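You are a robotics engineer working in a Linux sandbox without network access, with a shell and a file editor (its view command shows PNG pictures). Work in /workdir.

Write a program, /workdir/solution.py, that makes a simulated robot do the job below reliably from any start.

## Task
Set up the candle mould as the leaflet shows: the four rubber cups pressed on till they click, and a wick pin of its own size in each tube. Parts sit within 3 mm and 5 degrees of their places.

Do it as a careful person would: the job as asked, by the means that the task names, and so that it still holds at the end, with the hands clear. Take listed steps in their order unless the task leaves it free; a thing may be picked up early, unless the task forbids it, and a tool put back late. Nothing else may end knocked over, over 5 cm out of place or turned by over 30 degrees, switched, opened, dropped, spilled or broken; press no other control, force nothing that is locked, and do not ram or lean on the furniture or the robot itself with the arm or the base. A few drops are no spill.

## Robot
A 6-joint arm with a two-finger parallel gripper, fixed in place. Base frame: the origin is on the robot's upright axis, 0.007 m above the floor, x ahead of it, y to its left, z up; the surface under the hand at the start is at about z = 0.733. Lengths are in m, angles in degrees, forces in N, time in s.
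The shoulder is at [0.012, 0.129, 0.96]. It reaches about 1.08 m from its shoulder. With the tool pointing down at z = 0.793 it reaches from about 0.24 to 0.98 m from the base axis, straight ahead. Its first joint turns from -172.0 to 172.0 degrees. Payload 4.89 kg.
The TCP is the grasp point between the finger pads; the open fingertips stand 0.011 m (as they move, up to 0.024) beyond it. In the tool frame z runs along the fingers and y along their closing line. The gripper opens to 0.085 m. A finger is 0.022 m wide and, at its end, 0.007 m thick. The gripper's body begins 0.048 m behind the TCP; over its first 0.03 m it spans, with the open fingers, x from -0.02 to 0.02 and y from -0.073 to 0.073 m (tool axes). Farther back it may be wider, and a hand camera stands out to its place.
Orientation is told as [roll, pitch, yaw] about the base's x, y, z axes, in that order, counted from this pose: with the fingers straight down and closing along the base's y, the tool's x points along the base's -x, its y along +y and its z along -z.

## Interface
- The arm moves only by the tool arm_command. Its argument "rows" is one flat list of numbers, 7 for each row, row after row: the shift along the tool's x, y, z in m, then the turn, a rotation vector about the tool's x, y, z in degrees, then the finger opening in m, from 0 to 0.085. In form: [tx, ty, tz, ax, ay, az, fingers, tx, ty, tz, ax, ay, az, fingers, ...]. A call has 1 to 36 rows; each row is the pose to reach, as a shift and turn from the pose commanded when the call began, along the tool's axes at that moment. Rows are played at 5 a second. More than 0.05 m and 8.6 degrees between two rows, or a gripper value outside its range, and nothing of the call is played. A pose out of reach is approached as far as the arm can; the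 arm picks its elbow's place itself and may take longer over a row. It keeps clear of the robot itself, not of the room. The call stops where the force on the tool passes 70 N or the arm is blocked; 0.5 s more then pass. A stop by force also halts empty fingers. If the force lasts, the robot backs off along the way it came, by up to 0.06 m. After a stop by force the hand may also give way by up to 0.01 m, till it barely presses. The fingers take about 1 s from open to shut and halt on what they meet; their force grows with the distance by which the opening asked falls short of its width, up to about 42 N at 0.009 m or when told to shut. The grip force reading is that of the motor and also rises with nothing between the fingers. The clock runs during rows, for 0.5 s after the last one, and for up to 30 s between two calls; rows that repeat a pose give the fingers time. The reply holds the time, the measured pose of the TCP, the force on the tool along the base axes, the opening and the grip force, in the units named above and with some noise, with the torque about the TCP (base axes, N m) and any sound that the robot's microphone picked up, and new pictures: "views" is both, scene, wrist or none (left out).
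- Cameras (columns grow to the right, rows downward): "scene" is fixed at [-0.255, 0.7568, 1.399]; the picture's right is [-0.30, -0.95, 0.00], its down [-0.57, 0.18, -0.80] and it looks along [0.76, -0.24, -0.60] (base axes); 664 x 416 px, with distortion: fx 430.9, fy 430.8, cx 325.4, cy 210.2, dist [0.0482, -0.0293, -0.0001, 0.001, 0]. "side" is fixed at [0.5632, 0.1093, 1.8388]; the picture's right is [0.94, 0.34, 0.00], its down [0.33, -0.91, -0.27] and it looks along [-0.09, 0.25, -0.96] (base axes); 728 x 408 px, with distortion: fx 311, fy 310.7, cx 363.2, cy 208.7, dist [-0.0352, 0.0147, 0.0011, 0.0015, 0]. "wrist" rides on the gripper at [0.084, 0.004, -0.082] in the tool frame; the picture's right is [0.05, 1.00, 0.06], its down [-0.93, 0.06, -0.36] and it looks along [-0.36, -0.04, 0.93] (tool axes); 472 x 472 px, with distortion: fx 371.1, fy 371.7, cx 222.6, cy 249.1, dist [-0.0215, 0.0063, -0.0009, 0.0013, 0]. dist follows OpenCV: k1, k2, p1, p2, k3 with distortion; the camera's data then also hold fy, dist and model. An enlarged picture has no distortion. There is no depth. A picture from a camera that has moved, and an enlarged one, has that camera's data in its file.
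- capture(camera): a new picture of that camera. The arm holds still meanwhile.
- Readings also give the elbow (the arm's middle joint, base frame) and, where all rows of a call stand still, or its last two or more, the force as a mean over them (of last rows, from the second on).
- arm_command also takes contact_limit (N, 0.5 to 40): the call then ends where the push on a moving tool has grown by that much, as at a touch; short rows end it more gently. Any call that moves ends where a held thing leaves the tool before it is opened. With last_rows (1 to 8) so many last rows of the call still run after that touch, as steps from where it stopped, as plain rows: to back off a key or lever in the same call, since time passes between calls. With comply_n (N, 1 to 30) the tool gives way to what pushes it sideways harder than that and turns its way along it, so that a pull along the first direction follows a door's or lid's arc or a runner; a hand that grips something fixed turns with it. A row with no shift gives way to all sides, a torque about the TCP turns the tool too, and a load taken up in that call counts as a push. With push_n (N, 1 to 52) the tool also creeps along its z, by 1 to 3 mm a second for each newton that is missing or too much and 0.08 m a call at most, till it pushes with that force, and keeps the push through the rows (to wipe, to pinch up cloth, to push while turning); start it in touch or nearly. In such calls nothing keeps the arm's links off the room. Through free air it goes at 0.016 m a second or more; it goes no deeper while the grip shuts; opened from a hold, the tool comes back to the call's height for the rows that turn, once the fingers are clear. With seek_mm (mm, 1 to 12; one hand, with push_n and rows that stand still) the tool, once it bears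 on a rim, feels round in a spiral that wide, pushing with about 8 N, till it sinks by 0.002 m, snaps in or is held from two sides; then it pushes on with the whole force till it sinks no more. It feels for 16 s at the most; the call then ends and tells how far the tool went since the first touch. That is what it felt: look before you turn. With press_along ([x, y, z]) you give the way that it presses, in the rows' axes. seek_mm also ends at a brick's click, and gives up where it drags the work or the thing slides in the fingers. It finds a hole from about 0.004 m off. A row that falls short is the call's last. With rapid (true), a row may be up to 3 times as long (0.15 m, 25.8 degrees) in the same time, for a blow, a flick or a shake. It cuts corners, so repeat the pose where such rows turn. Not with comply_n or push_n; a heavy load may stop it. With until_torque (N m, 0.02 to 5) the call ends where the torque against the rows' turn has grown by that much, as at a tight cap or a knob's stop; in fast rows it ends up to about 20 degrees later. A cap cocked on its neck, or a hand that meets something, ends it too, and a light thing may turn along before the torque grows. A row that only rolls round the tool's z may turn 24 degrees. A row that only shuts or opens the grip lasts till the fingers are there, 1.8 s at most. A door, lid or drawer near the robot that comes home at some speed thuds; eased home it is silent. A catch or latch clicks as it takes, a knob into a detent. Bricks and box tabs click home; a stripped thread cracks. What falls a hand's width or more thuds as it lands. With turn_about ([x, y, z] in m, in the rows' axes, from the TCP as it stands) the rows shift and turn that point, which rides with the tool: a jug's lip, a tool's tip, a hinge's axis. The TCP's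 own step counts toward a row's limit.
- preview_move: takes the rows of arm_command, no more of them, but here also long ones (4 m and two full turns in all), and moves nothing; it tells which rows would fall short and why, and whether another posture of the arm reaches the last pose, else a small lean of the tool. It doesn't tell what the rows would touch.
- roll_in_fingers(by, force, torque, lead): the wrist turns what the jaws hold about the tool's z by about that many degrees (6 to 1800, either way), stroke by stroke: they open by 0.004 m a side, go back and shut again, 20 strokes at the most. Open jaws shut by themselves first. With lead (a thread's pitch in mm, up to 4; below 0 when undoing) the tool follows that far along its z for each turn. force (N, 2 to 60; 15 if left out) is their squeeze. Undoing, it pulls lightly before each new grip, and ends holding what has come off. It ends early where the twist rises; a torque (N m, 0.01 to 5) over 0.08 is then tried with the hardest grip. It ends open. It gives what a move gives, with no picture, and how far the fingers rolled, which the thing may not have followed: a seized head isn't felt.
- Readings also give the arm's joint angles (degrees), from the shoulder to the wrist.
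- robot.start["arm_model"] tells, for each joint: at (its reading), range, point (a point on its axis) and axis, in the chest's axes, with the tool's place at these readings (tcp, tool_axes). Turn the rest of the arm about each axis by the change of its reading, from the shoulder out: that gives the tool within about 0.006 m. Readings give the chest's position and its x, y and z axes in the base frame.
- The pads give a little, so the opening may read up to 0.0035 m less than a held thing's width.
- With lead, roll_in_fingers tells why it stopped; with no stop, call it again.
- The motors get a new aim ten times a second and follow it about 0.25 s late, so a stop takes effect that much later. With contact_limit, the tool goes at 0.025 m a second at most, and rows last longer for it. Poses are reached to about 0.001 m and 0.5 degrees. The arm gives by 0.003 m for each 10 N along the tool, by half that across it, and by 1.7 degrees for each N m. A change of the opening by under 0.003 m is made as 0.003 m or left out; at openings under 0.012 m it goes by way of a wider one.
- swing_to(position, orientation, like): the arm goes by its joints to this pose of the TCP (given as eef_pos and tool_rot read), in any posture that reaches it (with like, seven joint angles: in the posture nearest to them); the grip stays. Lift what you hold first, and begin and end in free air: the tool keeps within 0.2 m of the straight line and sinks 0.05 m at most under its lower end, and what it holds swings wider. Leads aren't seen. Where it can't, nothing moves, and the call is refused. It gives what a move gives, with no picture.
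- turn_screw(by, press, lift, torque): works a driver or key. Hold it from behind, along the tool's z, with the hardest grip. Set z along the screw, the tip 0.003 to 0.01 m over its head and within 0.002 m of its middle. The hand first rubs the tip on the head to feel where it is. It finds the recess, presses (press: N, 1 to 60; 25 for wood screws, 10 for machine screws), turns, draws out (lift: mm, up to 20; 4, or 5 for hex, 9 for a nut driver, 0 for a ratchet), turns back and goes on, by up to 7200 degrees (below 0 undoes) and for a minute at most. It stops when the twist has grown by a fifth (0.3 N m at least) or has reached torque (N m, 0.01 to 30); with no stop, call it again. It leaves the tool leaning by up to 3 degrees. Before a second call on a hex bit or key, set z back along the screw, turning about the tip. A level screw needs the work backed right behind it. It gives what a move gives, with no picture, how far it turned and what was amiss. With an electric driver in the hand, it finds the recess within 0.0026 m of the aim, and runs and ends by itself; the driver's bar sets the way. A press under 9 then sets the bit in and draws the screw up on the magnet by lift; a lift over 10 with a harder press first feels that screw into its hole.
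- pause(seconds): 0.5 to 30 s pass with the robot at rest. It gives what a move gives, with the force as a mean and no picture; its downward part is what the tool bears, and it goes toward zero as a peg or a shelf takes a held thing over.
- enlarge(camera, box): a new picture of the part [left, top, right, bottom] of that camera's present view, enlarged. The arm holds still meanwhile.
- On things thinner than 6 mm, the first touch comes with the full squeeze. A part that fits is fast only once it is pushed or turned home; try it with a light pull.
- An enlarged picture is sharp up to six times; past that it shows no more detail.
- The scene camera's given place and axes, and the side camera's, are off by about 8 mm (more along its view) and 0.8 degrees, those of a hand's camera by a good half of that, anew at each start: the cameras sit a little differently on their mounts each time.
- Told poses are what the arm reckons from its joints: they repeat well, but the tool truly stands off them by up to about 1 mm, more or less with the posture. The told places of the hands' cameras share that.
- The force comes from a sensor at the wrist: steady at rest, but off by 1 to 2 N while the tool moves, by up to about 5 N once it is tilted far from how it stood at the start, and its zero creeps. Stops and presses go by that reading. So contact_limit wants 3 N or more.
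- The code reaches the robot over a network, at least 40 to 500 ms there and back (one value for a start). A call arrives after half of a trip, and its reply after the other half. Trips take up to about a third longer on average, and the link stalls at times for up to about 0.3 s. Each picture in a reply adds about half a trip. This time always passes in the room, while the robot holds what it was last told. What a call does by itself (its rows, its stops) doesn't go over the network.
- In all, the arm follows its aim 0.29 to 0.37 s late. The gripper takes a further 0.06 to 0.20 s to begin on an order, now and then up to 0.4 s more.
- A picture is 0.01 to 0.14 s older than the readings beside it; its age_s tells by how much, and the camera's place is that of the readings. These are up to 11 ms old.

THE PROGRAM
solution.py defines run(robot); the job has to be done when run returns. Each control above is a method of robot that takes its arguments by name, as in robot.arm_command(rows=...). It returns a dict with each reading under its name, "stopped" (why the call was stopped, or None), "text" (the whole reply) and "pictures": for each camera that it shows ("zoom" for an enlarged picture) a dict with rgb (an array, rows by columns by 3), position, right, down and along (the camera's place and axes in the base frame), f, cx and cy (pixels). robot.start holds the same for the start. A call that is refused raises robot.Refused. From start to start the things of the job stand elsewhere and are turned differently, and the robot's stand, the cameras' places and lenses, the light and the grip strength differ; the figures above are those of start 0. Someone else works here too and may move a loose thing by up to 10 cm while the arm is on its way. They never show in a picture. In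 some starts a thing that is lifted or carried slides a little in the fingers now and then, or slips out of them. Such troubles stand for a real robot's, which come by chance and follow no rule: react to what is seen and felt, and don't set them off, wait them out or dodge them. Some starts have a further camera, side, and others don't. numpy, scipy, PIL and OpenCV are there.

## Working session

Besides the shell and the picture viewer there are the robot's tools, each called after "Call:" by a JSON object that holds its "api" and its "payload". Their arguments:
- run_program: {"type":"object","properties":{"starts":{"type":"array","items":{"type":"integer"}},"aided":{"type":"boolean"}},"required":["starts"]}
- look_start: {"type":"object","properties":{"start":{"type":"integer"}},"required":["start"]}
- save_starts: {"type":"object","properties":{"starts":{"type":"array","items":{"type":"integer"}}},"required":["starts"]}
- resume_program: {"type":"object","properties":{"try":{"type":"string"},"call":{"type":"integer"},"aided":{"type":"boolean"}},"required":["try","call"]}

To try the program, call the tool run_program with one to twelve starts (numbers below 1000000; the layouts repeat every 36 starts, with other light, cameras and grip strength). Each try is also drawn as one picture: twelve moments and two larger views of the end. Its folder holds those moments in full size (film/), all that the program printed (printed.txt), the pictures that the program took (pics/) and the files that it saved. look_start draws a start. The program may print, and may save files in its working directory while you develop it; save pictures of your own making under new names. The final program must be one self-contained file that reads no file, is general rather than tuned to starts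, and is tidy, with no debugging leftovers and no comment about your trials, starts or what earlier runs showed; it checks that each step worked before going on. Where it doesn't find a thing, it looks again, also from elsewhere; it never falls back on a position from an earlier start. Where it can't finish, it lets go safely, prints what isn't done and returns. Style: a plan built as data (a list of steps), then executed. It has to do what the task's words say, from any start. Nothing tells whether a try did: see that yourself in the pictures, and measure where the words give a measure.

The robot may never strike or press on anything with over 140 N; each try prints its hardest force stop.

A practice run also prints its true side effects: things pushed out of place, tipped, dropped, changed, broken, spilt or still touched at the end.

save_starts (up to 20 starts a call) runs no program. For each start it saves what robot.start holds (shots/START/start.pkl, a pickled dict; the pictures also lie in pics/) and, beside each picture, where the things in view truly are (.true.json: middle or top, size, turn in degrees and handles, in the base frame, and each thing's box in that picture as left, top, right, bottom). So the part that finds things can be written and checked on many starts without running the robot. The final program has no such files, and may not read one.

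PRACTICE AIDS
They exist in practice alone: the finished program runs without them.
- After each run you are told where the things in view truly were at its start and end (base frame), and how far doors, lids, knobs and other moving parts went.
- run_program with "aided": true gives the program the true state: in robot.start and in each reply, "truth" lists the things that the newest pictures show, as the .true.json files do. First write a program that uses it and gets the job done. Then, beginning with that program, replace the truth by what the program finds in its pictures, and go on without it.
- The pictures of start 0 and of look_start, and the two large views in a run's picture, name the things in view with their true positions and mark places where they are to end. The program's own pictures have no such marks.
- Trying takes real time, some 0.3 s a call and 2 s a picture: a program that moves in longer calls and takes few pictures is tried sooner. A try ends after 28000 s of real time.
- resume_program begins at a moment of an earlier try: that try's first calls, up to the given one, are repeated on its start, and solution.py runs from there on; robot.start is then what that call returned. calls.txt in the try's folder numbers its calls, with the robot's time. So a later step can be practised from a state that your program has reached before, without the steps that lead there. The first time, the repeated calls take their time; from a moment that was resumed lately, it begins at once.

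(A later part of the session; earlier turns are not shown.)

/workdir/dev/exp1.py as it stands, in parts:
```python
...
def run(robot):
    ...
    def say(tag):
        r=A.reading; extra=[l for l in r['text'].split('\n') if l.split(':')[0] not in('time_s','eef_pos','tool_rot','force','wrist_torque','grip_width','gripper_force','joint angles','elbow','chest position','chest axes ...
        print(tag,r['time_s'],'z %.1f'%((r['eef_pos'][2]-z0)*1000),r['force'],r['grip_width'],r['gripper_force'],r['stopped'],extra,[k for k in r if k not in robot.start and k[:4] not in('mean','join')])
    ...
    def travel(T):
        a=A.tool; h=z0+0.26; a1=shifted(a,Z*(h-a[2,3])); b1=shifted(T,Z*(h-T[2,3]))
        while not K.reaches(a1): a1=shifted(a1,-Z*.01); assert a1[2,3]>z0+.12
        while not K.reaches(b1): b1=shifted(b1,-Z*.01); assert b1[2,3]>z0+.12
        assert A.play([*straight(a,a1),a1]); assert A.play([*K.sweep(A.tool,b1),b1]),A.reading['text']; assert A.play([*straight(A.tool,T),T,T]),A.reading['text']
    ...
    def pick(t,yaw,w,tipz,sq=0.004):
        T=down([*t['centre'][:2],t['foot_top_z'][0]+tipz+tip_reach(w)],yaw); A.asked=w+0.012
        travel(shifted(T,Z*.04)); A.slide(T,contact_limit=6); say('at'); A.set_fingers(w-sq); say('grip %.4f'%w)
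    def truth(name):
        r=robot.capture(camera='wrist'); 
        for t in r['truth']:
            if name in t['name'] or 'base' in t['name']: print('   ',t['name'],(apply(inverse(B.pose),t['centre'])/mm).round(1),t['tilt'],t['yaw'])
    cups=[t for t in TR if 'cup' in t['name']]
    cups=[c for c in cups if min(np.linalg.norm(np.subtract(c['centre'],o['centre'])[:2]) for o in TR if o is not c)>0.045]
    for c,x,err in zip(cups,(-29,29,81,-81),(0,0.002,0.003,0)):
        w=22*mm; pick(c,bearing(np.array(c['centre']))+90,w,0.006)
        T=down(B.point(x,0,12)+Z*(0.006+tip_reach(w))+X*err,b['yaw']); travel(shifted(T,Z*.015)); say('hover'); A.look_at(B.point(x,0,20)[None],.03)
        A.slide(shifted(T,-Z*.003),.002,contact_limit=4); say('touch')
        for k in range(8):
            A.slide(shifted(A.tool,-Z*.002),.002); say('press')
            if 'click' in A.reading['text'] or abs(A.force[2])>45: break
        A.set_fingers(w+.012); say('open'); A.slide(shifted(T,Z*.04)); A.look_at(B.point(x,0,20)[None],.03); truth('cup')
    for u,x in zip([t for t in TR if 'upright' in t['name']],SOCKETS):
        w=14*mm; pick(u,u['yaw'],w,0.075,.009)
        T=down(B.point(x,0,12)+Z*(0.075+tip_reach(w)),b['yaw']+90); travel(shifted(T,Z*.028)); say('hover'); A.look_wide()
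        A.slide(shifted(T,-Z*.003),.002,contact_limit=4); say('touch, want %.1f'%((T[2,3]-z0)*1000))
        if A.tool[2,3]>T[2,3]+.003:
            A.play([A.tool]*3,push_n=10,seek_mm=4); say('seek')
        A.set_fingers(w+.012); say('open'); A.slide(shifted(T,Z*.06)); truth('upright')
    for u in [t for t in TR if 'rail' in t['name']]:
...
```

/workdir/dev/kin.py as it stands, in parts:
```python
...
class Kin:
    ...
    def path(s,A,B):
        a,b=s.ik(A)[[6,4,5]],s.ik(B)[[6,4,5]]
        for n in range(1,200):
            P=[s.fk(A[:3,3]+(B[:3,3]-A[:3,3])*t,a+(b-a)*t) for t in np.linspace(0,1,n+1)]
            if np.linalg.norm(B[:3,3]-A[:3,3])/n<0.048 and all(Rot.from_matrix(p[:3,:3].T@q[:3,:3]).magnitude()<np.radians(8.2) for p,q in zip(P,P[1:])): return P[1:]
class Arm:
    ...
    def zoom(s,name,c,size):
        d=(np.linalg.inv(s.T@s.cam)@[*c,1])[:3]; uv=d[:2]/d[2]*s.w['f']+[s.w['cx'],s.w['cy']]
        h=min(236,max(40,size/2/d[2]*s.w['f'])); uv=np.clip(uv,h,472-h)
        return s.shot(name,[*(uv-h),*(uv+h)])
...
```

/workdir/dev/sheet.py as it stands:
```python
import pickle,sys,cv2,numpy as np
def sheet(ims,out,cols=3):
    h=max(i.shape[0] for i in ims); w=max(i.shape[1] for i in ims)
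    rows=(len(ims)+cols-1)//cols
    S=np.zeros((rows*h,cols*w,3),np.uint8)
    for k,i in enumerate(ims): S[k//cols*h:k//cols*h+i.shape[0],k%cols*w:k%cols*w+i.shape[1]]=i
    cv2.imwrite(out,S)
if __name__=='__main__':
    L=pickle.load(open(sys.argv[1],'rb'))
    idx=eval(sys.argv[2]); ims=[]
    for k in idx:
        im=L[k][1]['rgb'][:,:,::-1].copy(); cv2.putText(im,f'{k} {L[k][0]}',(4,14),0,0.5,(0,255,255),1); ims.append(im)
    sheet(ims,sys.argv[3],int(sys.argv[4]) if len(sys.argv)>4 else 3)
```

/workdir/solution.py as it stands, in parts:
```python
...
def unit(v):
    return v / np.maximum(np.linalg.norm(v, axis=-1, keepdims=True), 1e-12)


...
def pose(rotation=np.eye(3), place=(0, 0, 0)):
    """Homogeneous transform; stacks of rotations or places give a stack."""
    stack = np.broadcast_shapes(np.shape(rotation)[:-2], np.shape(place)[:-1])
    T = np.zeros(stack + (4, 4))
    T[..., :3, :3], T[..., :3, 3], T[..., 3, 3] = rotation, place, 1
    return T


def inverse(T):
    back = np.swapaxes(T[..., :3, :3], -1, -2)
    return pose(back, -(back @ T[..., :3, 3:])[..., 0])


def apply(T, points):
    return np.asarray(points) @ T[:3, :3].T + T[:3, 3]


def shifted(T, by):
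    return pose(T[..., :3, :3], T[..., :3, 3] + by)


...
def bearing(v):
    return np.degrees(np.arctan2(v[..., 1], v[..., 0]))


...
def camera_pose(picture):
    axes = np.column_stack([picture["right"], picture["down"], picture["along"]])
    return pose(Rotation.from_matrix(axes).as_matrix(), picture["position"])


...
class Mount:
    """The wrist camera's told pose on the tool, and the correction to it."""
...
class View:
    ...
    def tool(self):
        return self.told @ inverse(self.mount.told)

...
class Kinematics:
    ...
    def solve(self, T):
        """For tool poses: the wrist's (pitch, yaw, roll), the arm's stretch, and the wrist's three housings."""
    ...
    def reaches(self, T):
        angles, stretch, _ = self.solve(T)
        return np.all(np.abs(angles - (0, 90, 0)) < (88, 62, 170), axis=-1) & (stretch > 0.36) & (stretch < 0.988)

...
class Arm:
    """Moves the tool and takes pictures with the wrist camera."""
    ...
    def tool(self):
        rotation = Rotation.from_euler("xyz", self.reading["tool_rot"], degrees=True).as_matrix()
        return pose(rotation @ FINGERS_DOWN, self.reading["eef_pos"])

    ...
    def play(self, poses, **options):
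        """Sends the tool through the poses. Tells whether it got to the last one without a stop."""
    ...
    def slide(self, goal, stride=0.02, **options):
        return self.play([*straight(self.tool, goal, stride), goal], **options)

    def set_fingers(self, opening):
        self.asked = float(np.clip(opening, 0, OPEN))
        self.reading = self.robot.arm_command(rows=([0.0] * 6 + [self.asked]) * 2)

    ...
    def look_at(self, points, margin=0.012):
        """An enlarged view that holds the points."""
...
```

Call:
{"api": "run_program", "payload": {"starts": [3], "aided": true}}

```text
start 3: the program crashed; ended at 0 s after 0 calls; force stops 0; side effects: none; picture: runs/008_start3/film.png
truly, at the start (base frame, m): candle mould base middle [0.711, 0.503, 0.752], turned -152.0 degrees; oak upright middle [0.34, 0.779, 0.796], turned 131.0 degrees; oak upright middle [0.425, 0.681, 0.796], turned 131.0 degrees; holed rail middle [0.437, 0.778, 0.758], turned -49.0 degrees; slim pewter tube middle [0.726, 0.339, 0.755], turned -131.0 degrees; slim wick pin middle [0.784, 0.226, 0.775], turned 83.0 degrees; stout pewter tube middle [0.804, 0.054, 0.789], turned -124.0 degrees; stout wick pin middle [0.949, 0.26, 0.748], turned -18.0 degrees; stout pewter tube middle [0.852, 0.098, 0.789], turned -24.0 degrees; stout wick pin middle [0.785, 0.121, 0.748], turned 49.0 degrees; slim pewter tube middle [0.696, 0.171, 0.749], turned -136.0 degrees; slim wick pin middle [0.617, 0.276, 0.752], turned -34.0 degrees; rubber cup middle [0.253, 0.884, 0.745], turned -51.0 degrees; rubber cup middle [0.362, 0.649, 0.752], turned -6.0 degrees; rubber cup middle [0.483, 0.619, 0.745], turned -140.0 degrees; rubber cup middle [0.4, 0.546,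 0.745], turned 148.0 degrees
truly, at the end (base frame, m): candle mould base middle [0.711, 0.503, 0.752], turned -152.0 degrees; oak upright middle [0.34, 0.779, 0.796], turned 131.0 degrees; oak upright middle [0.425, 0.681, 0.796], turned 131.0 degrees; holed rail middle [0.437, 0.778, 0.758], turned -49.0 degrees; slim pewter tube middle [0.726, 0.339, 0.755], turned -131.0 degrees; slim wick pin middle [0.784, 0.226, 0.775], turned 83.0 degrees; stout pewter tube middle [0.804, 0.054, 0.789], turned -124.0 degrees; stout wick pin middle [0.949, 0.26, 0.748], turned -18.0 degrees; stout pewter tube middle [0.852, 0.098, 0.789], turned -24.0 degrees; stout wick pin middle [0.785, 0.121, 0.748], turned 49.0 degrees; slim pewter tube middle [0.696, 0.171, 0.749], turned -136.0 degrees; slim wick pin middle [0.617, 0.276, 0.752], turned -34.0 degrees; rubber cup middle [0.253, 0.884, 0.745], turned -51.0 degrees; rubber cup middle [0.362, 0.649, 0.752], turned -6.0 degrees; rubber cup middle [0.483, 0.619, 0.745], turned -140.0 degrees; rubber cup middle [0.4, 0.546, 0.745], turned 148.0 degrees
Traceback (most recent call last):
  File "solution.py", line 720, in run
    w=22*mm; pick(c,bearing(np.array(c['centre']))+90,w,0.006)
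             ~~~~^^^^^^^^^^^^^^^^^^^^^^^^^^^^^^^^^^^^^^^^^^^^^
  File "solution.py", line 712, in pick
    travel(shifted(T,Z*.04)); A.slide(T,contact_limit=6); say('at'); A.set_fingers(w-sq); say('grip %.4f'%w)
    ~~~~~~^^^^^^^^^^^^^^^^^^
  File "solution.py", line 705, in travel
    while not K.reaches(b1): b1=shifted(b1,-Z*.01); assert b1[2,3]>z0+.12
                                                           ^^^^^^^^^^^^^^
AssertionError
```

```bash
cd /workdir && sed 's/stopped in row \([0-9]*\): the force on the tool changed[^[]*/STOP\1 /' runs/008_start3/out.txt | cut -c1-260
```

```text
(no output)
```

```bash
cd /workdir && python - <<'EOF'
p='/workdir/dev/exp1.py'; s=open(p).read()
s=s.replace("a1=shifted(a1,-Z*.01); assert a1[2,3]>z0+.12","a1=shifted(a1,-unit(a1[:3,3]*(1,1,0))*.01)").replace("b1=shifted(b1,-Z*.01); assert b1[2,3]>z0+.12","b1=shifted(b1,-unit(b1[:3,3]*(1,1,0))*.01)").replace("while not K.reaches(a1)","while K.solve(a1)[1]>.985").replace("while not K.reaches(b1)","while K.solve(b1)[1]>.985")
open(p,'w').write(s)
EOF
cat parts/*.py dev/exp1.py > solution.py
```

```text
(no output)
```

Call:
{"api": "run_program", "payload": {"starts": [3], "aided": true}}

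```text
start 3: the program crashed; ended at 159 s after 96 calls; force stops 0; side effects: cm post0 is still touched; picture: runs/009_start3/film.png
truly, at the start (base frame, m): candle mould base middle [0.711, 0.503, 0.752], turned -152.0 degrees; oak upright middle [0.34, 0.779, 0.796], turned 131.0 degrees; oak upright middle [0.425, 0.681, 0.796], turned 131.0 degrees; holed rail middle [0.437, 0.778, 0.758], turned -49.0 degrees; slim pewter tube middle [0.726, 0.339, 0.755], turned -131.0 degrees; slim wick pin middle [0.784, 0.226, 0.775], turned 83.0 degrees; stout pewter tube middle [0.804, 0.054, 0.789], turned -124.0 degrees; stout wick pin middle [0.949, 0.26, 0.748], turned -18.0 degrees; stout pewter tube middle [0.852, 0.098, 0.789], turned -24.0 degrees; stout wick pin middle [0.785, 0.121, 0.748], turned 49.0 degrees; slim pewter tube middle [0.696, 0.171, 0.749], turned -136.0 degrees; slim wick pin middle [0.617, 0.276, 0.752], turned -34.0 degrees; rubber cup middle [0.253, 0.884, 0.745], turned -51.0 degrees; rubber cup middle [0.362, 0.649, 0.752], turned -6.0 degrees; rubber cup middle [0.483, 0.619, 0.745], turned -140.0 degrees; rubber cup middle [0.4, 0.546, 0.745], turned 148.0 degrees
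truly, at the end (base frame, m): candle mould base middle [0.71, 0.503, 0.752], turned -152.0 degrees; oak upright middle [0.781, 0.537, 0.887], turned 118.0 degrees; oak upright middle [0.425, 0.681, 0.796], turned 131.0 degrees; holed rail middle [0.437, 0.778, 0.758], turned -49.0 degrees; slim pewter tube middle [0.726, 0.339, 0.755], turned -131.0 degrees; slim wick pin middle [0.784, 0.226, 0.775], turned 83.0 degrees; stout pewter tube middle [0.804, 0.054, 0.789], turned -124.0 degrees; stout wick pin middle [0.949, 0.26, 0.748], turned -18.0 degrees; stout pewter tube middle [0.852, 0.098, 0.789], turned -24.0 degrees; stout wick pin middle [0.785, 0.121, 0.748], turned 49.0 degrees; slim pewter tube middle [0.696, 0.171, 0.749], turned -136.0 degrees; slim wick pin middle [0.617, 0.276, 0.752], turned -34.0 degrees; rubber cup middle [0.328, 0.943, 0.745], turned -49.0 degrees; rubber cup middle [0.687, 0.491, 0.756], turned 43.0 degrees; rubber cup middle [0.651, 0.47, 0.76], turned -76.0 degrees; rubber cup middle [0.777, 0.538, 0.756], turned -139.0 degrees
Traceback (most recent call last):
  File "solution.py", line 729, in run
    T=down(B.point(x,0,12)+Z*(0.075+tip_reach(w)),b['yaw']+90); travel(shifted(T,Z*.028)); say('hover'); A.look_wide()
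                                                                ~~~~~~^^^^^^^^^^^^^^^^^^^
  File "solution.py", line 706, in travel
    assert A.play([*straight(a,a1),a1]); assert A.play([*K.sweep(A.tool,b1),b1]),A.reading['text']; assert A.play([*straight(A.tool,T),T,T]),A.reading['text']
                                                                                                           ~~~~~~^^^^^^^^^^^^^^^^^^^^^^^^^^^
AssertionError: time_s: 159.0
eef_pos: [0.7806, 0.5367, 0.9357]
tool_rot: [-0.3, 0.1, 118.3]
force: [-0.3, -0.2, -0.6]
wrist_torque: [0.03, -0.04, 0.01]
grip_width: 0.0128
gripper_force: 29.8
joint angles: [28.1, 73.3, 0.0, 2.6, 76.2, 90.1, -90.2]
elbow: [0.416, 0.198, 1.0821]
out of reach, approached as far as the arm can: row 3 (row 3: joint 3 at its end (1 is at the shoulder); short by 0.035 m and 0.0 degrees)
joints allow a turn about the tool's z of: [260.0, -80.0]
chest position: [-0.0, 0.0001, 0.96]
chest axes: [[1.0, 0.0, 0.0], [0.0, 1.0, 0.0], [0.0, 0.0, 1.0]]
```

```bash
cd /workdir && sed 's/stopped in row \([0-9]*\): the force on the tool changed[^[]*/STOP\1 /' runs/009_start3/out.txt | cut -c1-260
```

```text
at 8.6 z 30.2 [0.4, -0.2, 0.6] 0.0324 0.0 None [] []
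grip 0.0204 10.1 z 30.2 [0.3, -0.2, 0.5] 0.0164 0.1 None [] []
hover 18.5 z 56.7 [-0.4, -0.3, 0.4] 0.0164 0.1 None [] []
touch 21.7 z 38.0 [0.0, -0.4, 0.6] 0.0164 0.1 None [] []
press 23.0 z 36.0 [-0.4, -0.1, 0.7] 0.0164 0.1 None [] []
press 24.4 z 35.7 [-0.8, -0.4, 4.3] 0.0164 0.0 None [] []
press 25.7 z 35.7 [-0.9, -0.7, 6.4] 0.0164 0.0 None [] []
press 27.1 z 35.7 [-2.5, -1.2, 10.0] 0.0164 0.1 None [] []
press 28.4 z 35.7 [-3.8, -2.1, 13.4] 0.0164 0.3 None [] []
press 29.8 z 35.7 [-3.8, -2.6, 17.2] 0.0164 0.1 None [] []
press 31.1 z 35.7 [-4.5, -2.7, 20.2] 0.0164 0.1 None [] []
press 32.5 z 35.7 [-5.0, -3.3, 23.6] 0.0164 0.0 None [] []
open 34.7 z 35.7 [0.1, -0.2, 0.5] 0.0324 0.1 None [] []
    candle mould base [ 0.  -0.  16.2] 0 -152.0
    rubber cup [ 141.7 -612.     8.6] 0 -49.0
    rubber cup [ 258.  -315.3   16.2] 0 -6.0
    rubber cup [ 158.1 -225.6    8.6] 0 -140.0
    rubber cup [ 274.  -198.1    8.6] 0 148.0
at 46.3 z 38.7 [-0.1, 0.0, 0.5] 0.0324 0.1 None [] []
grip 0.0204 47.9 z 39.1 [-0.4, 0.0, 1.9] 0.0176 3.7 None [] []
hover 55.0 z 56.3 [0.0, -0.5, 0.2] 0.0176 3.2 None [] []
touch 57.3 z 48.2 [0.0, -0.2, 0.1] 0.02 12.7 STOP7 ["stopped in row 7: the force on the tool changed by as much as was asked; the commanded pose now lies on the row's line, as far along as the tool got"] ['stopped in row 7']
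press 58.6 z 48.2 [-1.1, -0.3, 4.2] 0.0203 14.1 None [] []
press 60.0 z 48.0 [-1.0, -0.5, 7.5] 0.0203 14.2 None [] []
press 61.3 z 47.0 [1.2, 0.6, 9.2] 0.02 14.6 None [] []
press 62.5 z 41.9 [0.1, 1.9, 5.3] 0.0196 13.3 None [] []
press 63.8 z 41.8 [-1.0, 1.0, 8.7] 0.0196 13.8 None [] []
press 65.2 z 41.6 [-1.8, 1.0, 12.3] 0.0196 13.3 None [] []
press 66.3 z 41.5 [-2.2, 0.7, 13.8] 0.0196 13.2 None [] []
press 67.7 z 40.6 [-3.4, 1.0, 16.4] 0.0196 13.2 None ['heard: snap'] ['heard']
open 70.1 z 40.5 [0.4, -0.1, 0.6] 0.0324 0.0 None [] []
    candle mould base [ 0.  -0.  16.2] 0 -152.0
    rubber cup [ 141.7 -612.     8.6] 0 -49.0
    rubber cup [28.9 -0.7 20.5] 0 43.0
    rubber cup [ 158.1 -225.6    8.6] 0 -140.0
    rubber cup [ 274.  -198.1    8.6] 0 148.0
at 81.5 z 30.6 [-0.2, -0.2, 0.9] 0.0324 0.0 None [] []
grip 0.0204 82.9 z 30.9 [0.0, -0.3, 1.2] 0.0173 3.4 None [] []
hover 90.0 z 56.5 [-0.1, 0.1, 0.0] 0.0173 2.9 None [] []
touch 92.5 z 47.5 [0.0, -0.2, 0.9] 0.0196 10.8 STOP8 ["stopped in row 8: the force on the tool changed by as much as was asked; the commanded pose now lies on the row's line, as far along as the tool got"] ['stopped in row 8']
press 93.8 z 47.5 [-0.7, -0.6, 4.9] 0.02 13.2 None [] []
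press 95.2 z 47.5 [-1.7, -1.1, 8.5] 0.02 13.4 None [] []
press 96.3 z 47.7 [-1.4, -1.3, 11.9] 0.02 13.5 None [] []
press 97.5 z 47.6 [-0.4, -1.5, 15.7] 0.0196 13.5 None [] []
press 98.7 z 47.0 [-1.0, -0.1, 19.4] 0.0196 13.8 None [] []
press 99.8 z 40.3 [4.0, 3.0, 9.2] 0.0196 13.7 None [] []
press 101.1 z 40.2 [2.1, 3.4, 13.8] 0.0196 13.0 None [] []
press 102.5 z 37.7 [0.8, 1.1, 12.2] 0.0196 13.6 None [] []
open 104.3 z 37.6 [-0.2, -0.3, 0.5] 0.0324 0.1 None [] []
    candle mould base [ 0.  -0.  16.2] 0 -152.0
    rubber cup [ 141.7 -612.     8.6] 0 -49.0
    rubber cup [28.9 -0.7 20.5] 0 43.0
    rubber cup [73.7  1.  24.8] 28 -76.0
    rubber cup [ 274.  -198.1    8.6] 0 148.0
at 115.7 z 30.7 [-0.3, -0.1, 0.5] 0.0324 0.0 None [] []
grip 0.0204 117.3 z 31.0 [-0.1, -0.1, 1.3] 0.0176 3.4 None [] []
hover 124.5 z 56.5 [0.4, 0.0, 0.3] 0.0176 3.3 None [] []
touch 127.0 z 47.7 [0.0, -0.3, 0.6] 0.02 12.4 STOP8 ["stopped in row 8: the force on the tool changed by as much as was asked; the commanded pose now lies on the row's line, as far along as the tool got"] ['stopped in row 8']
press 128.4 z 47.7 [0.2, -0.3, 4.4] 0.0203 16.3 None [] []
press 129.6 z 47.7 [-0.6, -0.8, 7.4] 0.0203 16.3 None [] []
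press 131.0 z 47.3 [-0.4, -0.2, 9.8] 0.0203 15.7 None [] []
press 132.1 z 47.2 [1.1, 0.9, 11.4] 0.0203 16.7 None [] []
press 133.5 z 40.6 [0.8, -0.3, 4.7] 0.02 15.8 None ['heard: snap'] ['heard']
press 134.9 z 40.6 [0.9, -0.9, 8.8] 0.02 14.8 None [] []
press 136.0 z 40.6 [0.1, -1.7, 11.9] 0.02 16.0 None [] []
press 137.2 z 40.6 [-0.7, -1.8, 15.2] 0.02 15.7 None [] []
open 139.0 z 39.5 [0.0, -0.4, 0.1] 0.0324 0.0 None [] []
    candle mould base [ 1.  -0.5 16.2] 0 -152.0
    rubber cup [ 141.7 -612.     8.6] 0 -49.0
    rubber cup [28.9 -0.7 20.5] 0 43.0
    rubber cup [73.7  1.  24.8] 27 -76.0
    rubber cup [-80.5   0.1  20.5] 0 -139.0
at 151.0 z 107.9 [0.2, -0.2, 0.6] 0.0252 0.0 None [] []
grip 0.0130 152.6 z 107.9 [0.0, 0.1, 0.7] 0.0128 29.4 None [] []
```

```bash
cd /workdir && python - <<'EOF'
p='/workdir/dev/exp1.py'; s=open(p).read()
old=s[s.index("        for k in range(8):"):s.index("        A.set_fingers(w+.012); say('open'); A.slide(shifted(T,Z*.04))")]
s=s.replace(old,'''        p0=A.tool[:3,3]; A.play([A.tool]*3,push_n=25,seek_mm=4); say('seek'); print('moved',(A.tool[:3,3]-p0)*1000,'from stud',(A.tool[:3,3]-T[:3,3]+X*err)*1000)
''').replace("(0,0.002,0.003,0)","(0,0.001,0.002,0.003)").replace("pick(c,bearing(np.array(c['centre']))+90,w,0.006)","pick(c,bearing(np.array(c['centre']))+90,w,0.006,.004+err)")
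s=s.replace("or 'base' in t['name']: print('   ',t['name'],","and np.linalg.norm(t['centre']-B.middle)<.2 or 'base' in t['name']: print('   ',t['name'],")
s=s.replace("travel(shifted(T,Z*.04)); A.slide(T,contact_limit=6);","""travel(shifted(T,Z*.04))
        t=min([o for o in robot.capture(camera='wrist')['truth'] if o['name']==t['name']],key=lambda o:np.linalg.norm(np.subtract(o['centre'],t['centre']))); T[:2,3]=t['centre'][:2]; A.slide(shifted(T,Z*.04))
        A.slide(T,contact_limit=6);""")
open(p,'w').write(s)
EOF
cat parts/*.py dev/exp1.py > solution.py
```

```text
(no output)
```

Call:
{"api": "run_program", "payload": {"starts": [32], "aided": true}}

```text
start 32: the program crashed; ended at 92 s after 42 calls; force stops 0; side effects: none; picture: runs/010_start32/film.png
truly, at the start (base frame, m): candle mould base middle [0.484, 0.525, 0.756], turned -128.0 degrees; oak upright middle [0.136, 0.78, 0.799], turned 140.0 degrees; oak upright middle [0.236, 0.697, 0.799], turned 140.0 degrees; holed rail middle [0.233, 0.794, 0.761], turned -40.0 degrees; slim pewter tube middle [0.495, 0.391, 0.752], turned 4.0 degrees; slim wick pin middle [0.536, 0.295, 0.755], turned -76.0 degrees; stout pewter tube middle [0.727, 0.343, 0.8], turned 126.0 degrees; stout wick pin middle [0.832, 0.327, 0.752], turned -84.0 degrees; stout pewter tube middle [0.639, 0.203, 0.793], turned -29.0 degrees; stout wick pin middle [0.719, 0.164, 0.752], turned 88.0 degrees; slim pewter tube middle [0.559, 0.252, 0.752], turned -46.0 degrees; slim wick pin middle [0.601, 0.385, 0.762], turned -119.0 degrees; rubber cup middle [0.091, 0.816, 0.756], turned -144.0 degrees; rubber cup middle [0.15, 0.679, 0.756], turned 135.0 degrees; rubber cup middle [0.254, 0.564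, 0.748], turned 23.0 degrees; rubber cup middle [0.288, 0.616, 0.748], turned -73.0 degrees
truly, at the end (base frame, m): candle mould base middle [0.484, 0.525, 0.756], turned -128.0 degrees; oak upright middle [0.136, 0.78, 0.799], turned 140.0 degrees; oak upright middle [0.236, 0.697, 0.799], turned 140.0 degrees; holed rail middle [0.233, 0.794, 0.761], turned -40.0 degrees; slim pewter tube middle [0.495, 0.391, 0.752], turned 4.0 degrees; slim wick pin middle [0.536, 0.295, 0.755], turned -76.0 degrees; stout pewter tube middle [0.727, 0.343, 0.8], turned 126.0 degrees; stout wick pin middle [0.832, 0.327, 0.752], turned -84.0 degrees; stout pewter tube middle [0.639, 0.203, 0.793], turned -29.0 degrees; stout wick pin middle [0.719, 0.164, 0.752], turned 88.0 degrees; slim pewter tube middle [0.559, 0.252, 0.752], turned -46.0 degrees; slim wick pin middle [0.601, 0.385, 0.762], turned -119.0 degrees; rubber cup middle [0.501, 0.546, 0.759], turned -84.0 degrees; rubber cup middle [0.468, 0.503, 0.759], turned -165.0 degrees; rubber cup middle [0.282, 0.621, 0.766], turned -33.0 degrees; rubber cup middle [0.288, 0.616, 0.748], turned -73.0 degrees
Traceback (most recent call last):
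  File "solution.py", line 723, in run
    T=down(B.point(x,0,12)+Z*(0.006+tip_reach(w))+X*err,b['yaw']); travel(shifted(T,Z*.015)); say('hover'); A.look_at(B.point(x,0,20)[None],.03)
                                                                   ~~~~~~^^^^^^^^^^^^^^^^^^^
  File "solution.py", line 706, in travel
    assert A.play([*straight(a,a1),a1]); assert A.play([*K.sweep(A.tool,b1),b1]),A.reading['text']; assert A.play([*straight(A.tool,T),T,T]),A.reading['text']
           ~~~~~~^^^^^^^^^^^^^^^^^^^^^^
AssertionError
```

```bash
cd /workdir && sed 's/stopped in row \([0-9]*\): the force on the tool changed[^["]*/STOP\1 /g' runs/010_start32/out.txt | cut -c1-360
```

```text
at 11.2 z 36.6 [0.2, 0.8, 0.5] 0.0323 0.1 None [] []
grip 0.0204 12.7 z 37.1 [-0.1, 0.6, 1.4] 0.016 6.6 None [] []
hover 20.6 z 56.3 [0.7, 0.4, 0.7] 0.016 6.7 None [] []
touch 22.9 z 45.6 [0.9, -0.2, 0.4] 0.0192 15.2 STOP8 ["STOP8 "] ['stopped in row 8']
seek 31.1 z 40.8 [1.1, 0.7, 0.7] 0.0195 22.3 stopped in row 3: it sank and bears again, or is held from two sides; the commanded pose is now the measured one ['the tool went since the first touch: [0.0002, 0.0006, -0.0012]', 'heard: snap', 'stopped in row 3: it sank and bears again, or is held from two sides; the commanded pose is now the measured one'] ['th
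moved [ 0.6  1.  -4.8] from stud [ 0.42060587  1.17934321 -0.64961771]
open 32.6 z 40.2 [0.8, -0.2, -0.3] 0.0323 0.0 None [] []
    candle mould base [ 0.   0.  16.2] 0 -128.0
    rubber cup [-29.1   0.5  19.4] 0 -84.0
at 45.2 z 37.2 [1.2, 0.7, 0.7] 0.0323 0.0 None [] []
grip 0.0204 47.3 z 37.6 [0.6, 0.4, 0.6] 0.0168 9.6 None [] []
hover 54.3 z 55.9 [0.2, 0.4, 0.5] 0.0163 7.0 None [] []
touch 56.6 z 46.8 [0.1, 0.5, 0.1] 0.02 24.7 STOP8 ["STOP8 "] ['stopped in row 8']
seek 74.2 z 41.1 [1.8, 1.0, 0.5] 0.02 26.0 stopped in row 3: it sank and bears again, or is held from two sides; the commanded pose is now the measured one ['the tool went since the first touch: [-0.0016, -0.0004, -0.0055]', 'heard: snap', 'stopped in row 3: it sank and bears again, or is held from two sides; the commanded pose is now the measured one'] ['th
moved [-1.4 -0.4 -5.7] from stud [-0.22060587 -0.77934321 -0.34961771]
open 75.7 z 41.1 [0.7, 0.1, -0.3] 0.0323 0.1 None [] []
    candle mould base [ 0.   0.  16.2] 0 -128.0
    rubber cup [-29.1   0.5  19.4] 0 -84.0
    rubber cup [29.3  1.  19.4] 0 -165.0
at 88.5 z 30.0 [0.3, 0.5, -0.2] 0.0323 0.1 None [] []
grip 0.0204 90.7 z 29.6 [0.1, 0.1, -0.1] 0.0184 9.5 stopped in row 2: the held thing left the tool; the commanded pose is now the measured one ['stopped in row 2: the held thing left the tool; the commanded pose is now the measured one'] ['stopped in row 2']
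```

View /workdir/runs/010_start32/film.png

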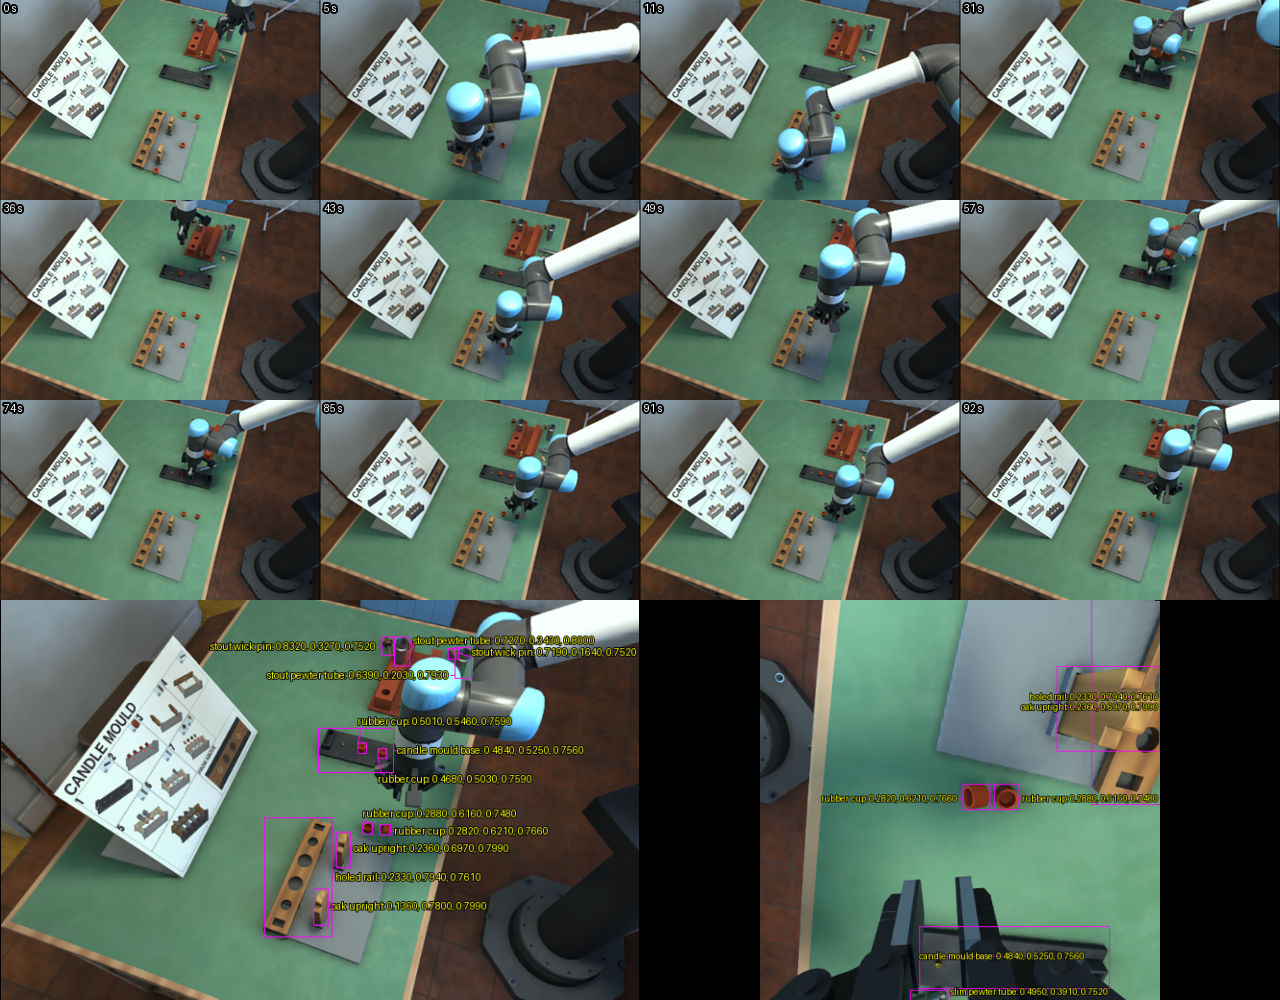

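```bash
cd /workdir && tail -8 runs/010_start32/calls.txt; ls runs/010_start32 runs/010_start32/pics; python - <<'EOF'
import json,glob
f=sorted(glob.glob('/workdir/runs/010_start32/pics/*.json'))[-2:]
for x in f: print(x,open(x).read()[:500])
EOF
```

```text
35 79.6 s arm_command
36 82.5 s arm_command
37 84.6 s arm_command
38 84.8 s capture
39 86.0 s arm_command
40 88.5 s arm_command
41 90.7 s arm_command
42 92.2 s arm_command
runs/010_start32:
calls.txt
film
film.png
out.txt
pics
printed.txt
solution.py

runs/010_start32/pics:
000_scene.json
000_scene.png
000_side.json
000_side.png
000_wrist.json
000_wrist.png
005_wrist.json
005_wrist.png
014_zoom.json
014_zoom.png
020_zoom.json
020_zoom.png
021_wrist.json
021_wrist.png
026_wrist.json
026_wrist.png
035_zoom.json
035_zoom.png
042_zoom.json
042_zoom.png
043_wrist.json
043_wrist.png
049_wrist.json
049_wrist.png
/workdir/runs/010_start32/pics/043_wrist.json {"position": [0.4166, 0.4399, 0.9001], "right": [-0.77, 0.6352, 0.0611], "down": [0.6106, 0.7055, 0.3598], "along": [0.1853, 0.3144, -0.931], "f": 347.9, "cx": 239.9, "cy": 244.8, "fy": 348.4, "dist": [-0.027, -0.0046, 0.001, -0.0011, 0], "model": "radial", "age_s": 0.022}
/workdir/runs/010_start32/pics/049_wrist.json {"position": [0.1799, 0.5992, 0.8893], "right": [0.4345, 0.8987, 0.0607], "down": [0.8309, -0.4259, 0.3579], "along": [0.3475, -0.1051, -0.9318], "f": 347.9, "cx": 239.9, "cy": 244.8, "fy": 348.4, "dist": [-0.027, -0.0046, 0.001, -0.0011, 0], "model": "radial", "age_s": 0.039}
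```

```bash
cd /workdir && cat > dev/exp2.py <<'EOF'
import sys,pickle,time
def run(robot):
    sys.stdout=open('out.txt','w',buffering=1); np.set_printoptions(suppress=True)
    r=robot.capture(camera='wrist'); robot.start['pictures']=r['pictures']
    A=Arm.__new__(Arm); A.robot,A.reading,A.asked=robot,robot.start,.0324; A.lens=r['pictures']['wrist']; A.mount=Mount(inverse(A.tool) @ camera_pose(A.lens), pose())
    def say(tag):
        r=A.reading; print(tag,r['time_s'],r['eef_pos'],r['force'],r['grip_width'],r['gripper_force'],r['stopped'],r.get('heard'))
    T=A.tool
    for w in(.0174,.0164,.0154,.0144,.012):
        A.set_fingers(w); say('grip %.4f'%w)
        for k in range(3): A.reading=robot.pause(seconds=.7); say('   ')
        A.slide(shifted(T,Z*.03),.01); say('  lift'); A.look_at(apply(A.tool,[[0,0,.022]]),.03)
        A.slide(T,.01,contact_limit=5); say('  down'); A.set_fingers(.0324)
EOF
cat parts/*.py dev/exp2.py > solution.py
```

```text
(no output)
```

Call:
{"api": "resume_program", "payload": {"try": "010_start32", "call": 40, "aided": true}}

```text
start 32: the program ran to its end; ended at 145 s after 41 calls; force stops 0; side effects: the hand isn't clear of cm cup2; picture: runs/011_start32/film.png
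truly, at the start (base frame, m): candle mould base middle [0.484, 0.525, 0.756], turned -128.0 degrees; oak upright middle [0.136, 0.78, 0.799], turned 140.0 degrees; oak upright middle [0.236, 0.697, 0.799], turned 140.0 degrees; holed rail middle [0.233, 0.794, 0.761], turned -40.0 degrees; slim pewter tube middle [0.495, 0.391, 0.752], turned 4.0 degrees; slim wick pin middle [0.536, 0.295, 0.755], turned -76.0 degrees; stout pewter tube middle [0.727, 0.343, 0.8], turned 126.0 degrees; stout wick pin middle [0.832, 0.327, 0.752], turned -84.0 degrees; stout pewter tube middle [0.639, 0.203, 0.793], turned -29.0 degrees; stout wick pin middle [0.719, 0.164, 0.752], turned 88.0 degrees; slim pewter tube middle [0.559, 0.252, 0.752], turned -46.0 degrees; slim wick pin middle [0.601, 0.385, 0.762], turned -119.0 degrees; rubber cup middle [0.091, 0.816, 0.756], turned -144.0 degrees; rubber cup middle [0.15, 0.679, 0.756], turned 135.0 degrees; rubber cup middle [0.254, 0.564, 0.748], turned 23.0 degrees; rubber cup middle [0.288, 0.616, 0.748], turned -73.0 degrees
truly, at the end (base frame, m): candle mould base middle [0.484, 0.525, 0.756], turned -128.0 degrees; oak upright middle [0.136, 0.78, 0.799], turned 140.0 degrees; oak upright middle [0.236, 0.697, 0.799], turned 140.0 degrees; holed rail middle [0.233, 0.794, 0.761], turned -40.0 degrees; slim pewter tube middle [0.495, 0.391, 0.752], turned 4.0 degrees; slim wick pin middle [0.536, 0.295, 0.755], turned -76.0 degrees; stout pewter tube middle [0.727, 0.343, 0.8], turned 126.0 degrees; stout wick pin middle [0.832, 0.327, 0.752], turned -84.0 degrees; stout pewter tube middle [0.639, 0.203, 0.793], turned -29.0 degrees; stout wick pin middle [0.719, 0.164, 0.752], turned 88.0 degrees; slim pewter tube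 middle [0.559, 0.252, 0.752], turned -46.0 degrees; slim wick pin middle [0.601, 0.385, 0.762], turned -119.0 degrees; rubber cup middle [0.501, 0.546, 0.759], turned -84.0 degrees; rubber cup middle [0.468, 0.503, 0.759], turned -165.0 degrees; rubber cup middle [0.254, 0.564, 0.748], turned 21.0 degrees; rubber cup middle [0.288, 0.616, 0.748], turned -73.0 degrees
```

```bash
cd /workdir && d=$(ls -d runs/011*) && cut -c1-160 $d/out.txt; python - <<'EOF'
import sys,glob,cv2; sys.path.insert(0,'/workdir/dev')
from sheet import sheet
sheet([cv2.resize(cv2.imread(f),(330,330)) for f in sorted(glob.glob('/workdir/runs/011*/pics/*zoom.png'))[-5:]],'/workdir/v/e2.png',5)
EOF
```

```text
grip 0.0174 90.2 [0.2539, 0.564, 0.7711] [0.6, 0.3, 0.6] 0.0179 3.1 None None
    91.5 [0.2539, 0.564, 0.7711] [0.9, 0.8, 0.8] 0.0179 2.6 None None
    92.8 [0.2539, 0.564, 0.7711] [1.0, 0.8, 1.0] 0.0179 2.7 None None
    94.2 [0.2539, 0.564, 0.7711] [0.5, 0.5, 1.0] 0.0179 2.6 None None
  lift 95.7 [0.2537, 0.5642, 0.8012] [0.3, 0.7, -0.8] 0.0179 2.7 None None
  down 98.0 [0.2544, 0.564, 0.771] [0.2, 0.0, 2.6] 0.0179 2.5 None None
grip 0.0164 102.0 [0.2541, 0.564, 0.7711] [-0.2, 0.3, 0.6] 0.0173 8.5 None None
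    103.3 [0.2541, 0.5639, 0.7712] [-0.1, 0.3, 1.3] 0.0163 5.7 None None
    104.7 [0.2541, 0.5639, 0.7712] [-0.1, 0.6, 1.4] 0.0163 5.6 None None
    106.0 [0.2541, 0.5639, 0.7712] [-0.3, 0.3, 1.2] 0.0163 5.6 None None
  lift 107.5 [0.2539, 0.5638, 0.8002] [-0.1, 0.2, -0.4] 0.0163 6.2 None None
  down 109.8 [0.2543, 0.5645, 0.7711] [0.1, 0.4, 1.5] 0.0163 5.4 None None
grip 0.0154 113.4 [0.2541, 0.5644, 0.7706] [0.3, 0.4, 0.3] 0.0176 6.5 stopped in row 2: the held thing left the tool; the commanded pose is now the measured one
    114.7 [0.254, 0.5642, 0.771] [-0.2, -1.7, 4.4] 0.0176 8.8 None None
    116.0 [0.254, 0.5643, 0.771] [0.3, -0.8, 2.4] 0.0168 5.4 None None
    117.3 [0.254, 0.5643, 0.771] [0.1, -0.9, 2.2] 0.0168 5.4 None None
  lift 118.9 [0.2538, 0.564, 0.8004] [0.7, 0.4, 0.0] 0.0168 5.4 None None
  down 121.2 [0.2538, 0.5642, 0.7712] [0.9, 0.4, 0.4] 0.0168 5.1 None None
grip 0.0144 124.6 [0.2537, 0.5643, 0.7707] [0.5, 0.4, 0.6] 0.0176 12.9 stopped in row 2: the held thing left the tool; the commanded pose is now the measured on
    125.9 [0.2537, 0.5643, 0.771] [0.4, 0.5, 0.1] 0.016 8.3 None None
    127.2 [0.2537, 0.5643, 0.771] [0.6, 0.6, 0.2] 0.016 8.6 None None
    128.5 [0.2537, 0.5643, 0.771] [0.6, 0.5, 0.2] 0.016 8.8 None None
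  lift 130.1 [0.2534, 0.5641, 0.8006] [0.1, -0.3, -0.2] 0.016 8.4 None None
  down 132.4 [0.254, 0.5639, 0.7711] [0.2, -0.2, -0.1] 0.016 8.2 None None
grip 0.0120 136.3 [0.2538, 0.5637, 0.7718] [0.4, -0.4, 2.7] 0.0144 14.3 None None
    137.6 [0.2538, 0.5637, 0.7717] [0.3, -0.5, 3.7] 0.0144 14.2 None None
    138.9 [0.2538, 0.5637, 0.7717] [0.2, -1.2, 3.8] 0.0144 14.6 None None
    140.2 [0.2538, 0.5637, 0.7717] [-0.1, -0.8, 4.6] 0.0144 14.7 None None
  lift 141.8 [0.254, 0.5642, 0.7998] [1.2, -0.6, -0.2] 0.0144 14.3 None None
  down 144.1 [0.2538, 0.5642, 0.7716] [0.7, 0.6, 1.2] 0.0144 14.1 None None
```

View /workdir/v/e2.png

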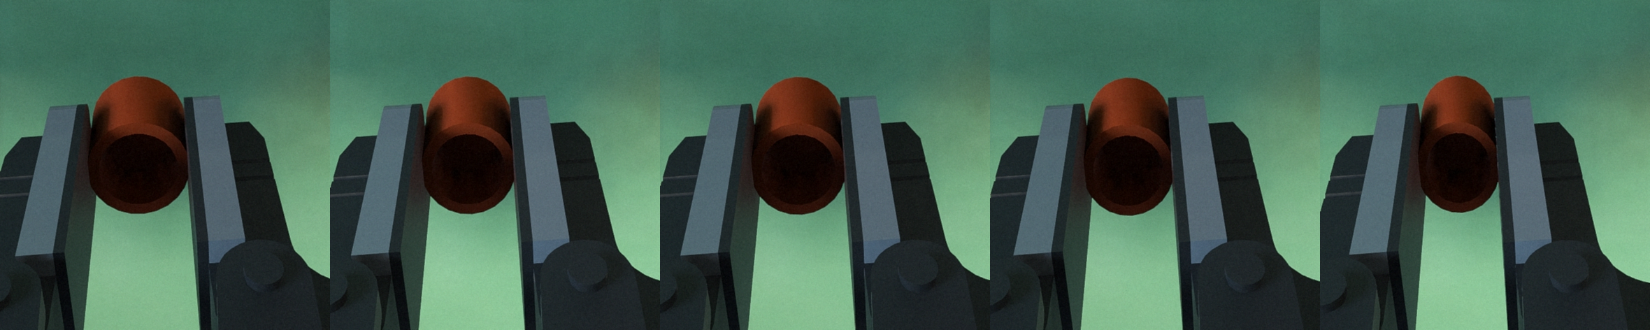

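```bash
cd /workdir && sed -i 's/,w,0.006,.004+err)/,w,0.006,.0033); A.reading=robot.pause(seconds=1)/; s/(0,0.001,0.002,0.003)/(0.0015,-0.001,0.002,0.003)/' dev/exp1.py && cat parts/*.py dev/exp1.py > solution.py
```

```text
(no output)
```

Call:
{"api": "run_program", "payload": {"starts": [32], "aided": true}}

```text
start 32: the program ran to its end; ended at 303 s after 149 calls; force stops 0; side effects: none; picture: runs/012_start32/film.png
truly, at the start (base frame, m): candle mould base middle [0.484, 0.525, 0.756], turned -128.0 degrees; oak upright middle [0.136, 0.78, 0.799], turned 140.0 degrees; oak upright middle [0.236, 0.697, 0.799], turned 140.0 degrees; holed rail middle [0.233, 0.794, 0.761], turned -40.0 degrees; slim pewter tube middle [0.495, 0.391, 0.752], turned 4.0 degrees; slim wick pin middle [0.536, 0.295, 0.755], turned -76.0 degrees; stout pewter tube middle [0.727, 0.343, 0.8], turned 126.0 degrees; stout wick pin middle [0.832, 0.327, 0.752], turned -84.0 degrees; stout pewter tube middle [0.639, 0.203, 0.793], turned -29.0 degrees; stout wick pin middle [0.719, 0.164, 0.752], turned 88.0 degrees; slim pewter tube middle [0.559, 0.252, 0.752], turned -46.0 degrees; slim wick pin middle [0.601, 0.385, 0.762], turned -119.0 degrees; rubber cup middle [0.091, 0.816, 0.756], turned -144.0 degrees; rubber cup middle [0.15, 0.679, 0.756], turned 135.0 degrees; rubber cup middle [0.254, 0.564, 0.748], turned 23.0 degrees; rubber cup middle [0.288, 0.616, 0.748], turned -73.0 degrees
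truly, at the end (base frame, m): candle mould base middle [0.484, 0.525, 0.756], turned -128.0 degrees; oak upright middle [0.553, 0.614, 0.803], turned -38.0 degrees; oak upright middle [0.414, 0.435, 0.803], turned -38.0 degrees; holed rail middle [0.483, 0.525, 0.841], turned -128.0 degrees; slim pewter tube middle [0.495, 0.391, 0.752], turned 4.0 degrees; slim wick pin middle [0.536, 0.295, 0.755], turned -76.0 degrees; stout pewter tube middle [0.499, 0.546, 0.813], turned 142.0 degrees; stout wick pin middle [0.832, 0.327, 0.752], turned -84.0 degrees; stout pewter tube middle [0.466, 0.504, 0.813], turned 5.0 degrees; stout wick pin middle [0.719, 0.164, 0.752], turned 88.0 degrees; slim pewter tube middle [0.559, 0.252, 0.753], turned -46.0 degrees; slim wick pin middle [0.601, 0.385, 0.762], turned -119.0 degrees; rubber cup middle [0.5, 0.546, 0.759], turned -84.0 degrees; rubber cup middle [0.467, 0.504, 0.759], turned -164.0 degrees; rubber cup middle [0.438, 0.465, 0.759], turned 98.0 degrees; rubber cup middle [0.53, 0.584, 0.759], turned 6.0 degrees
```

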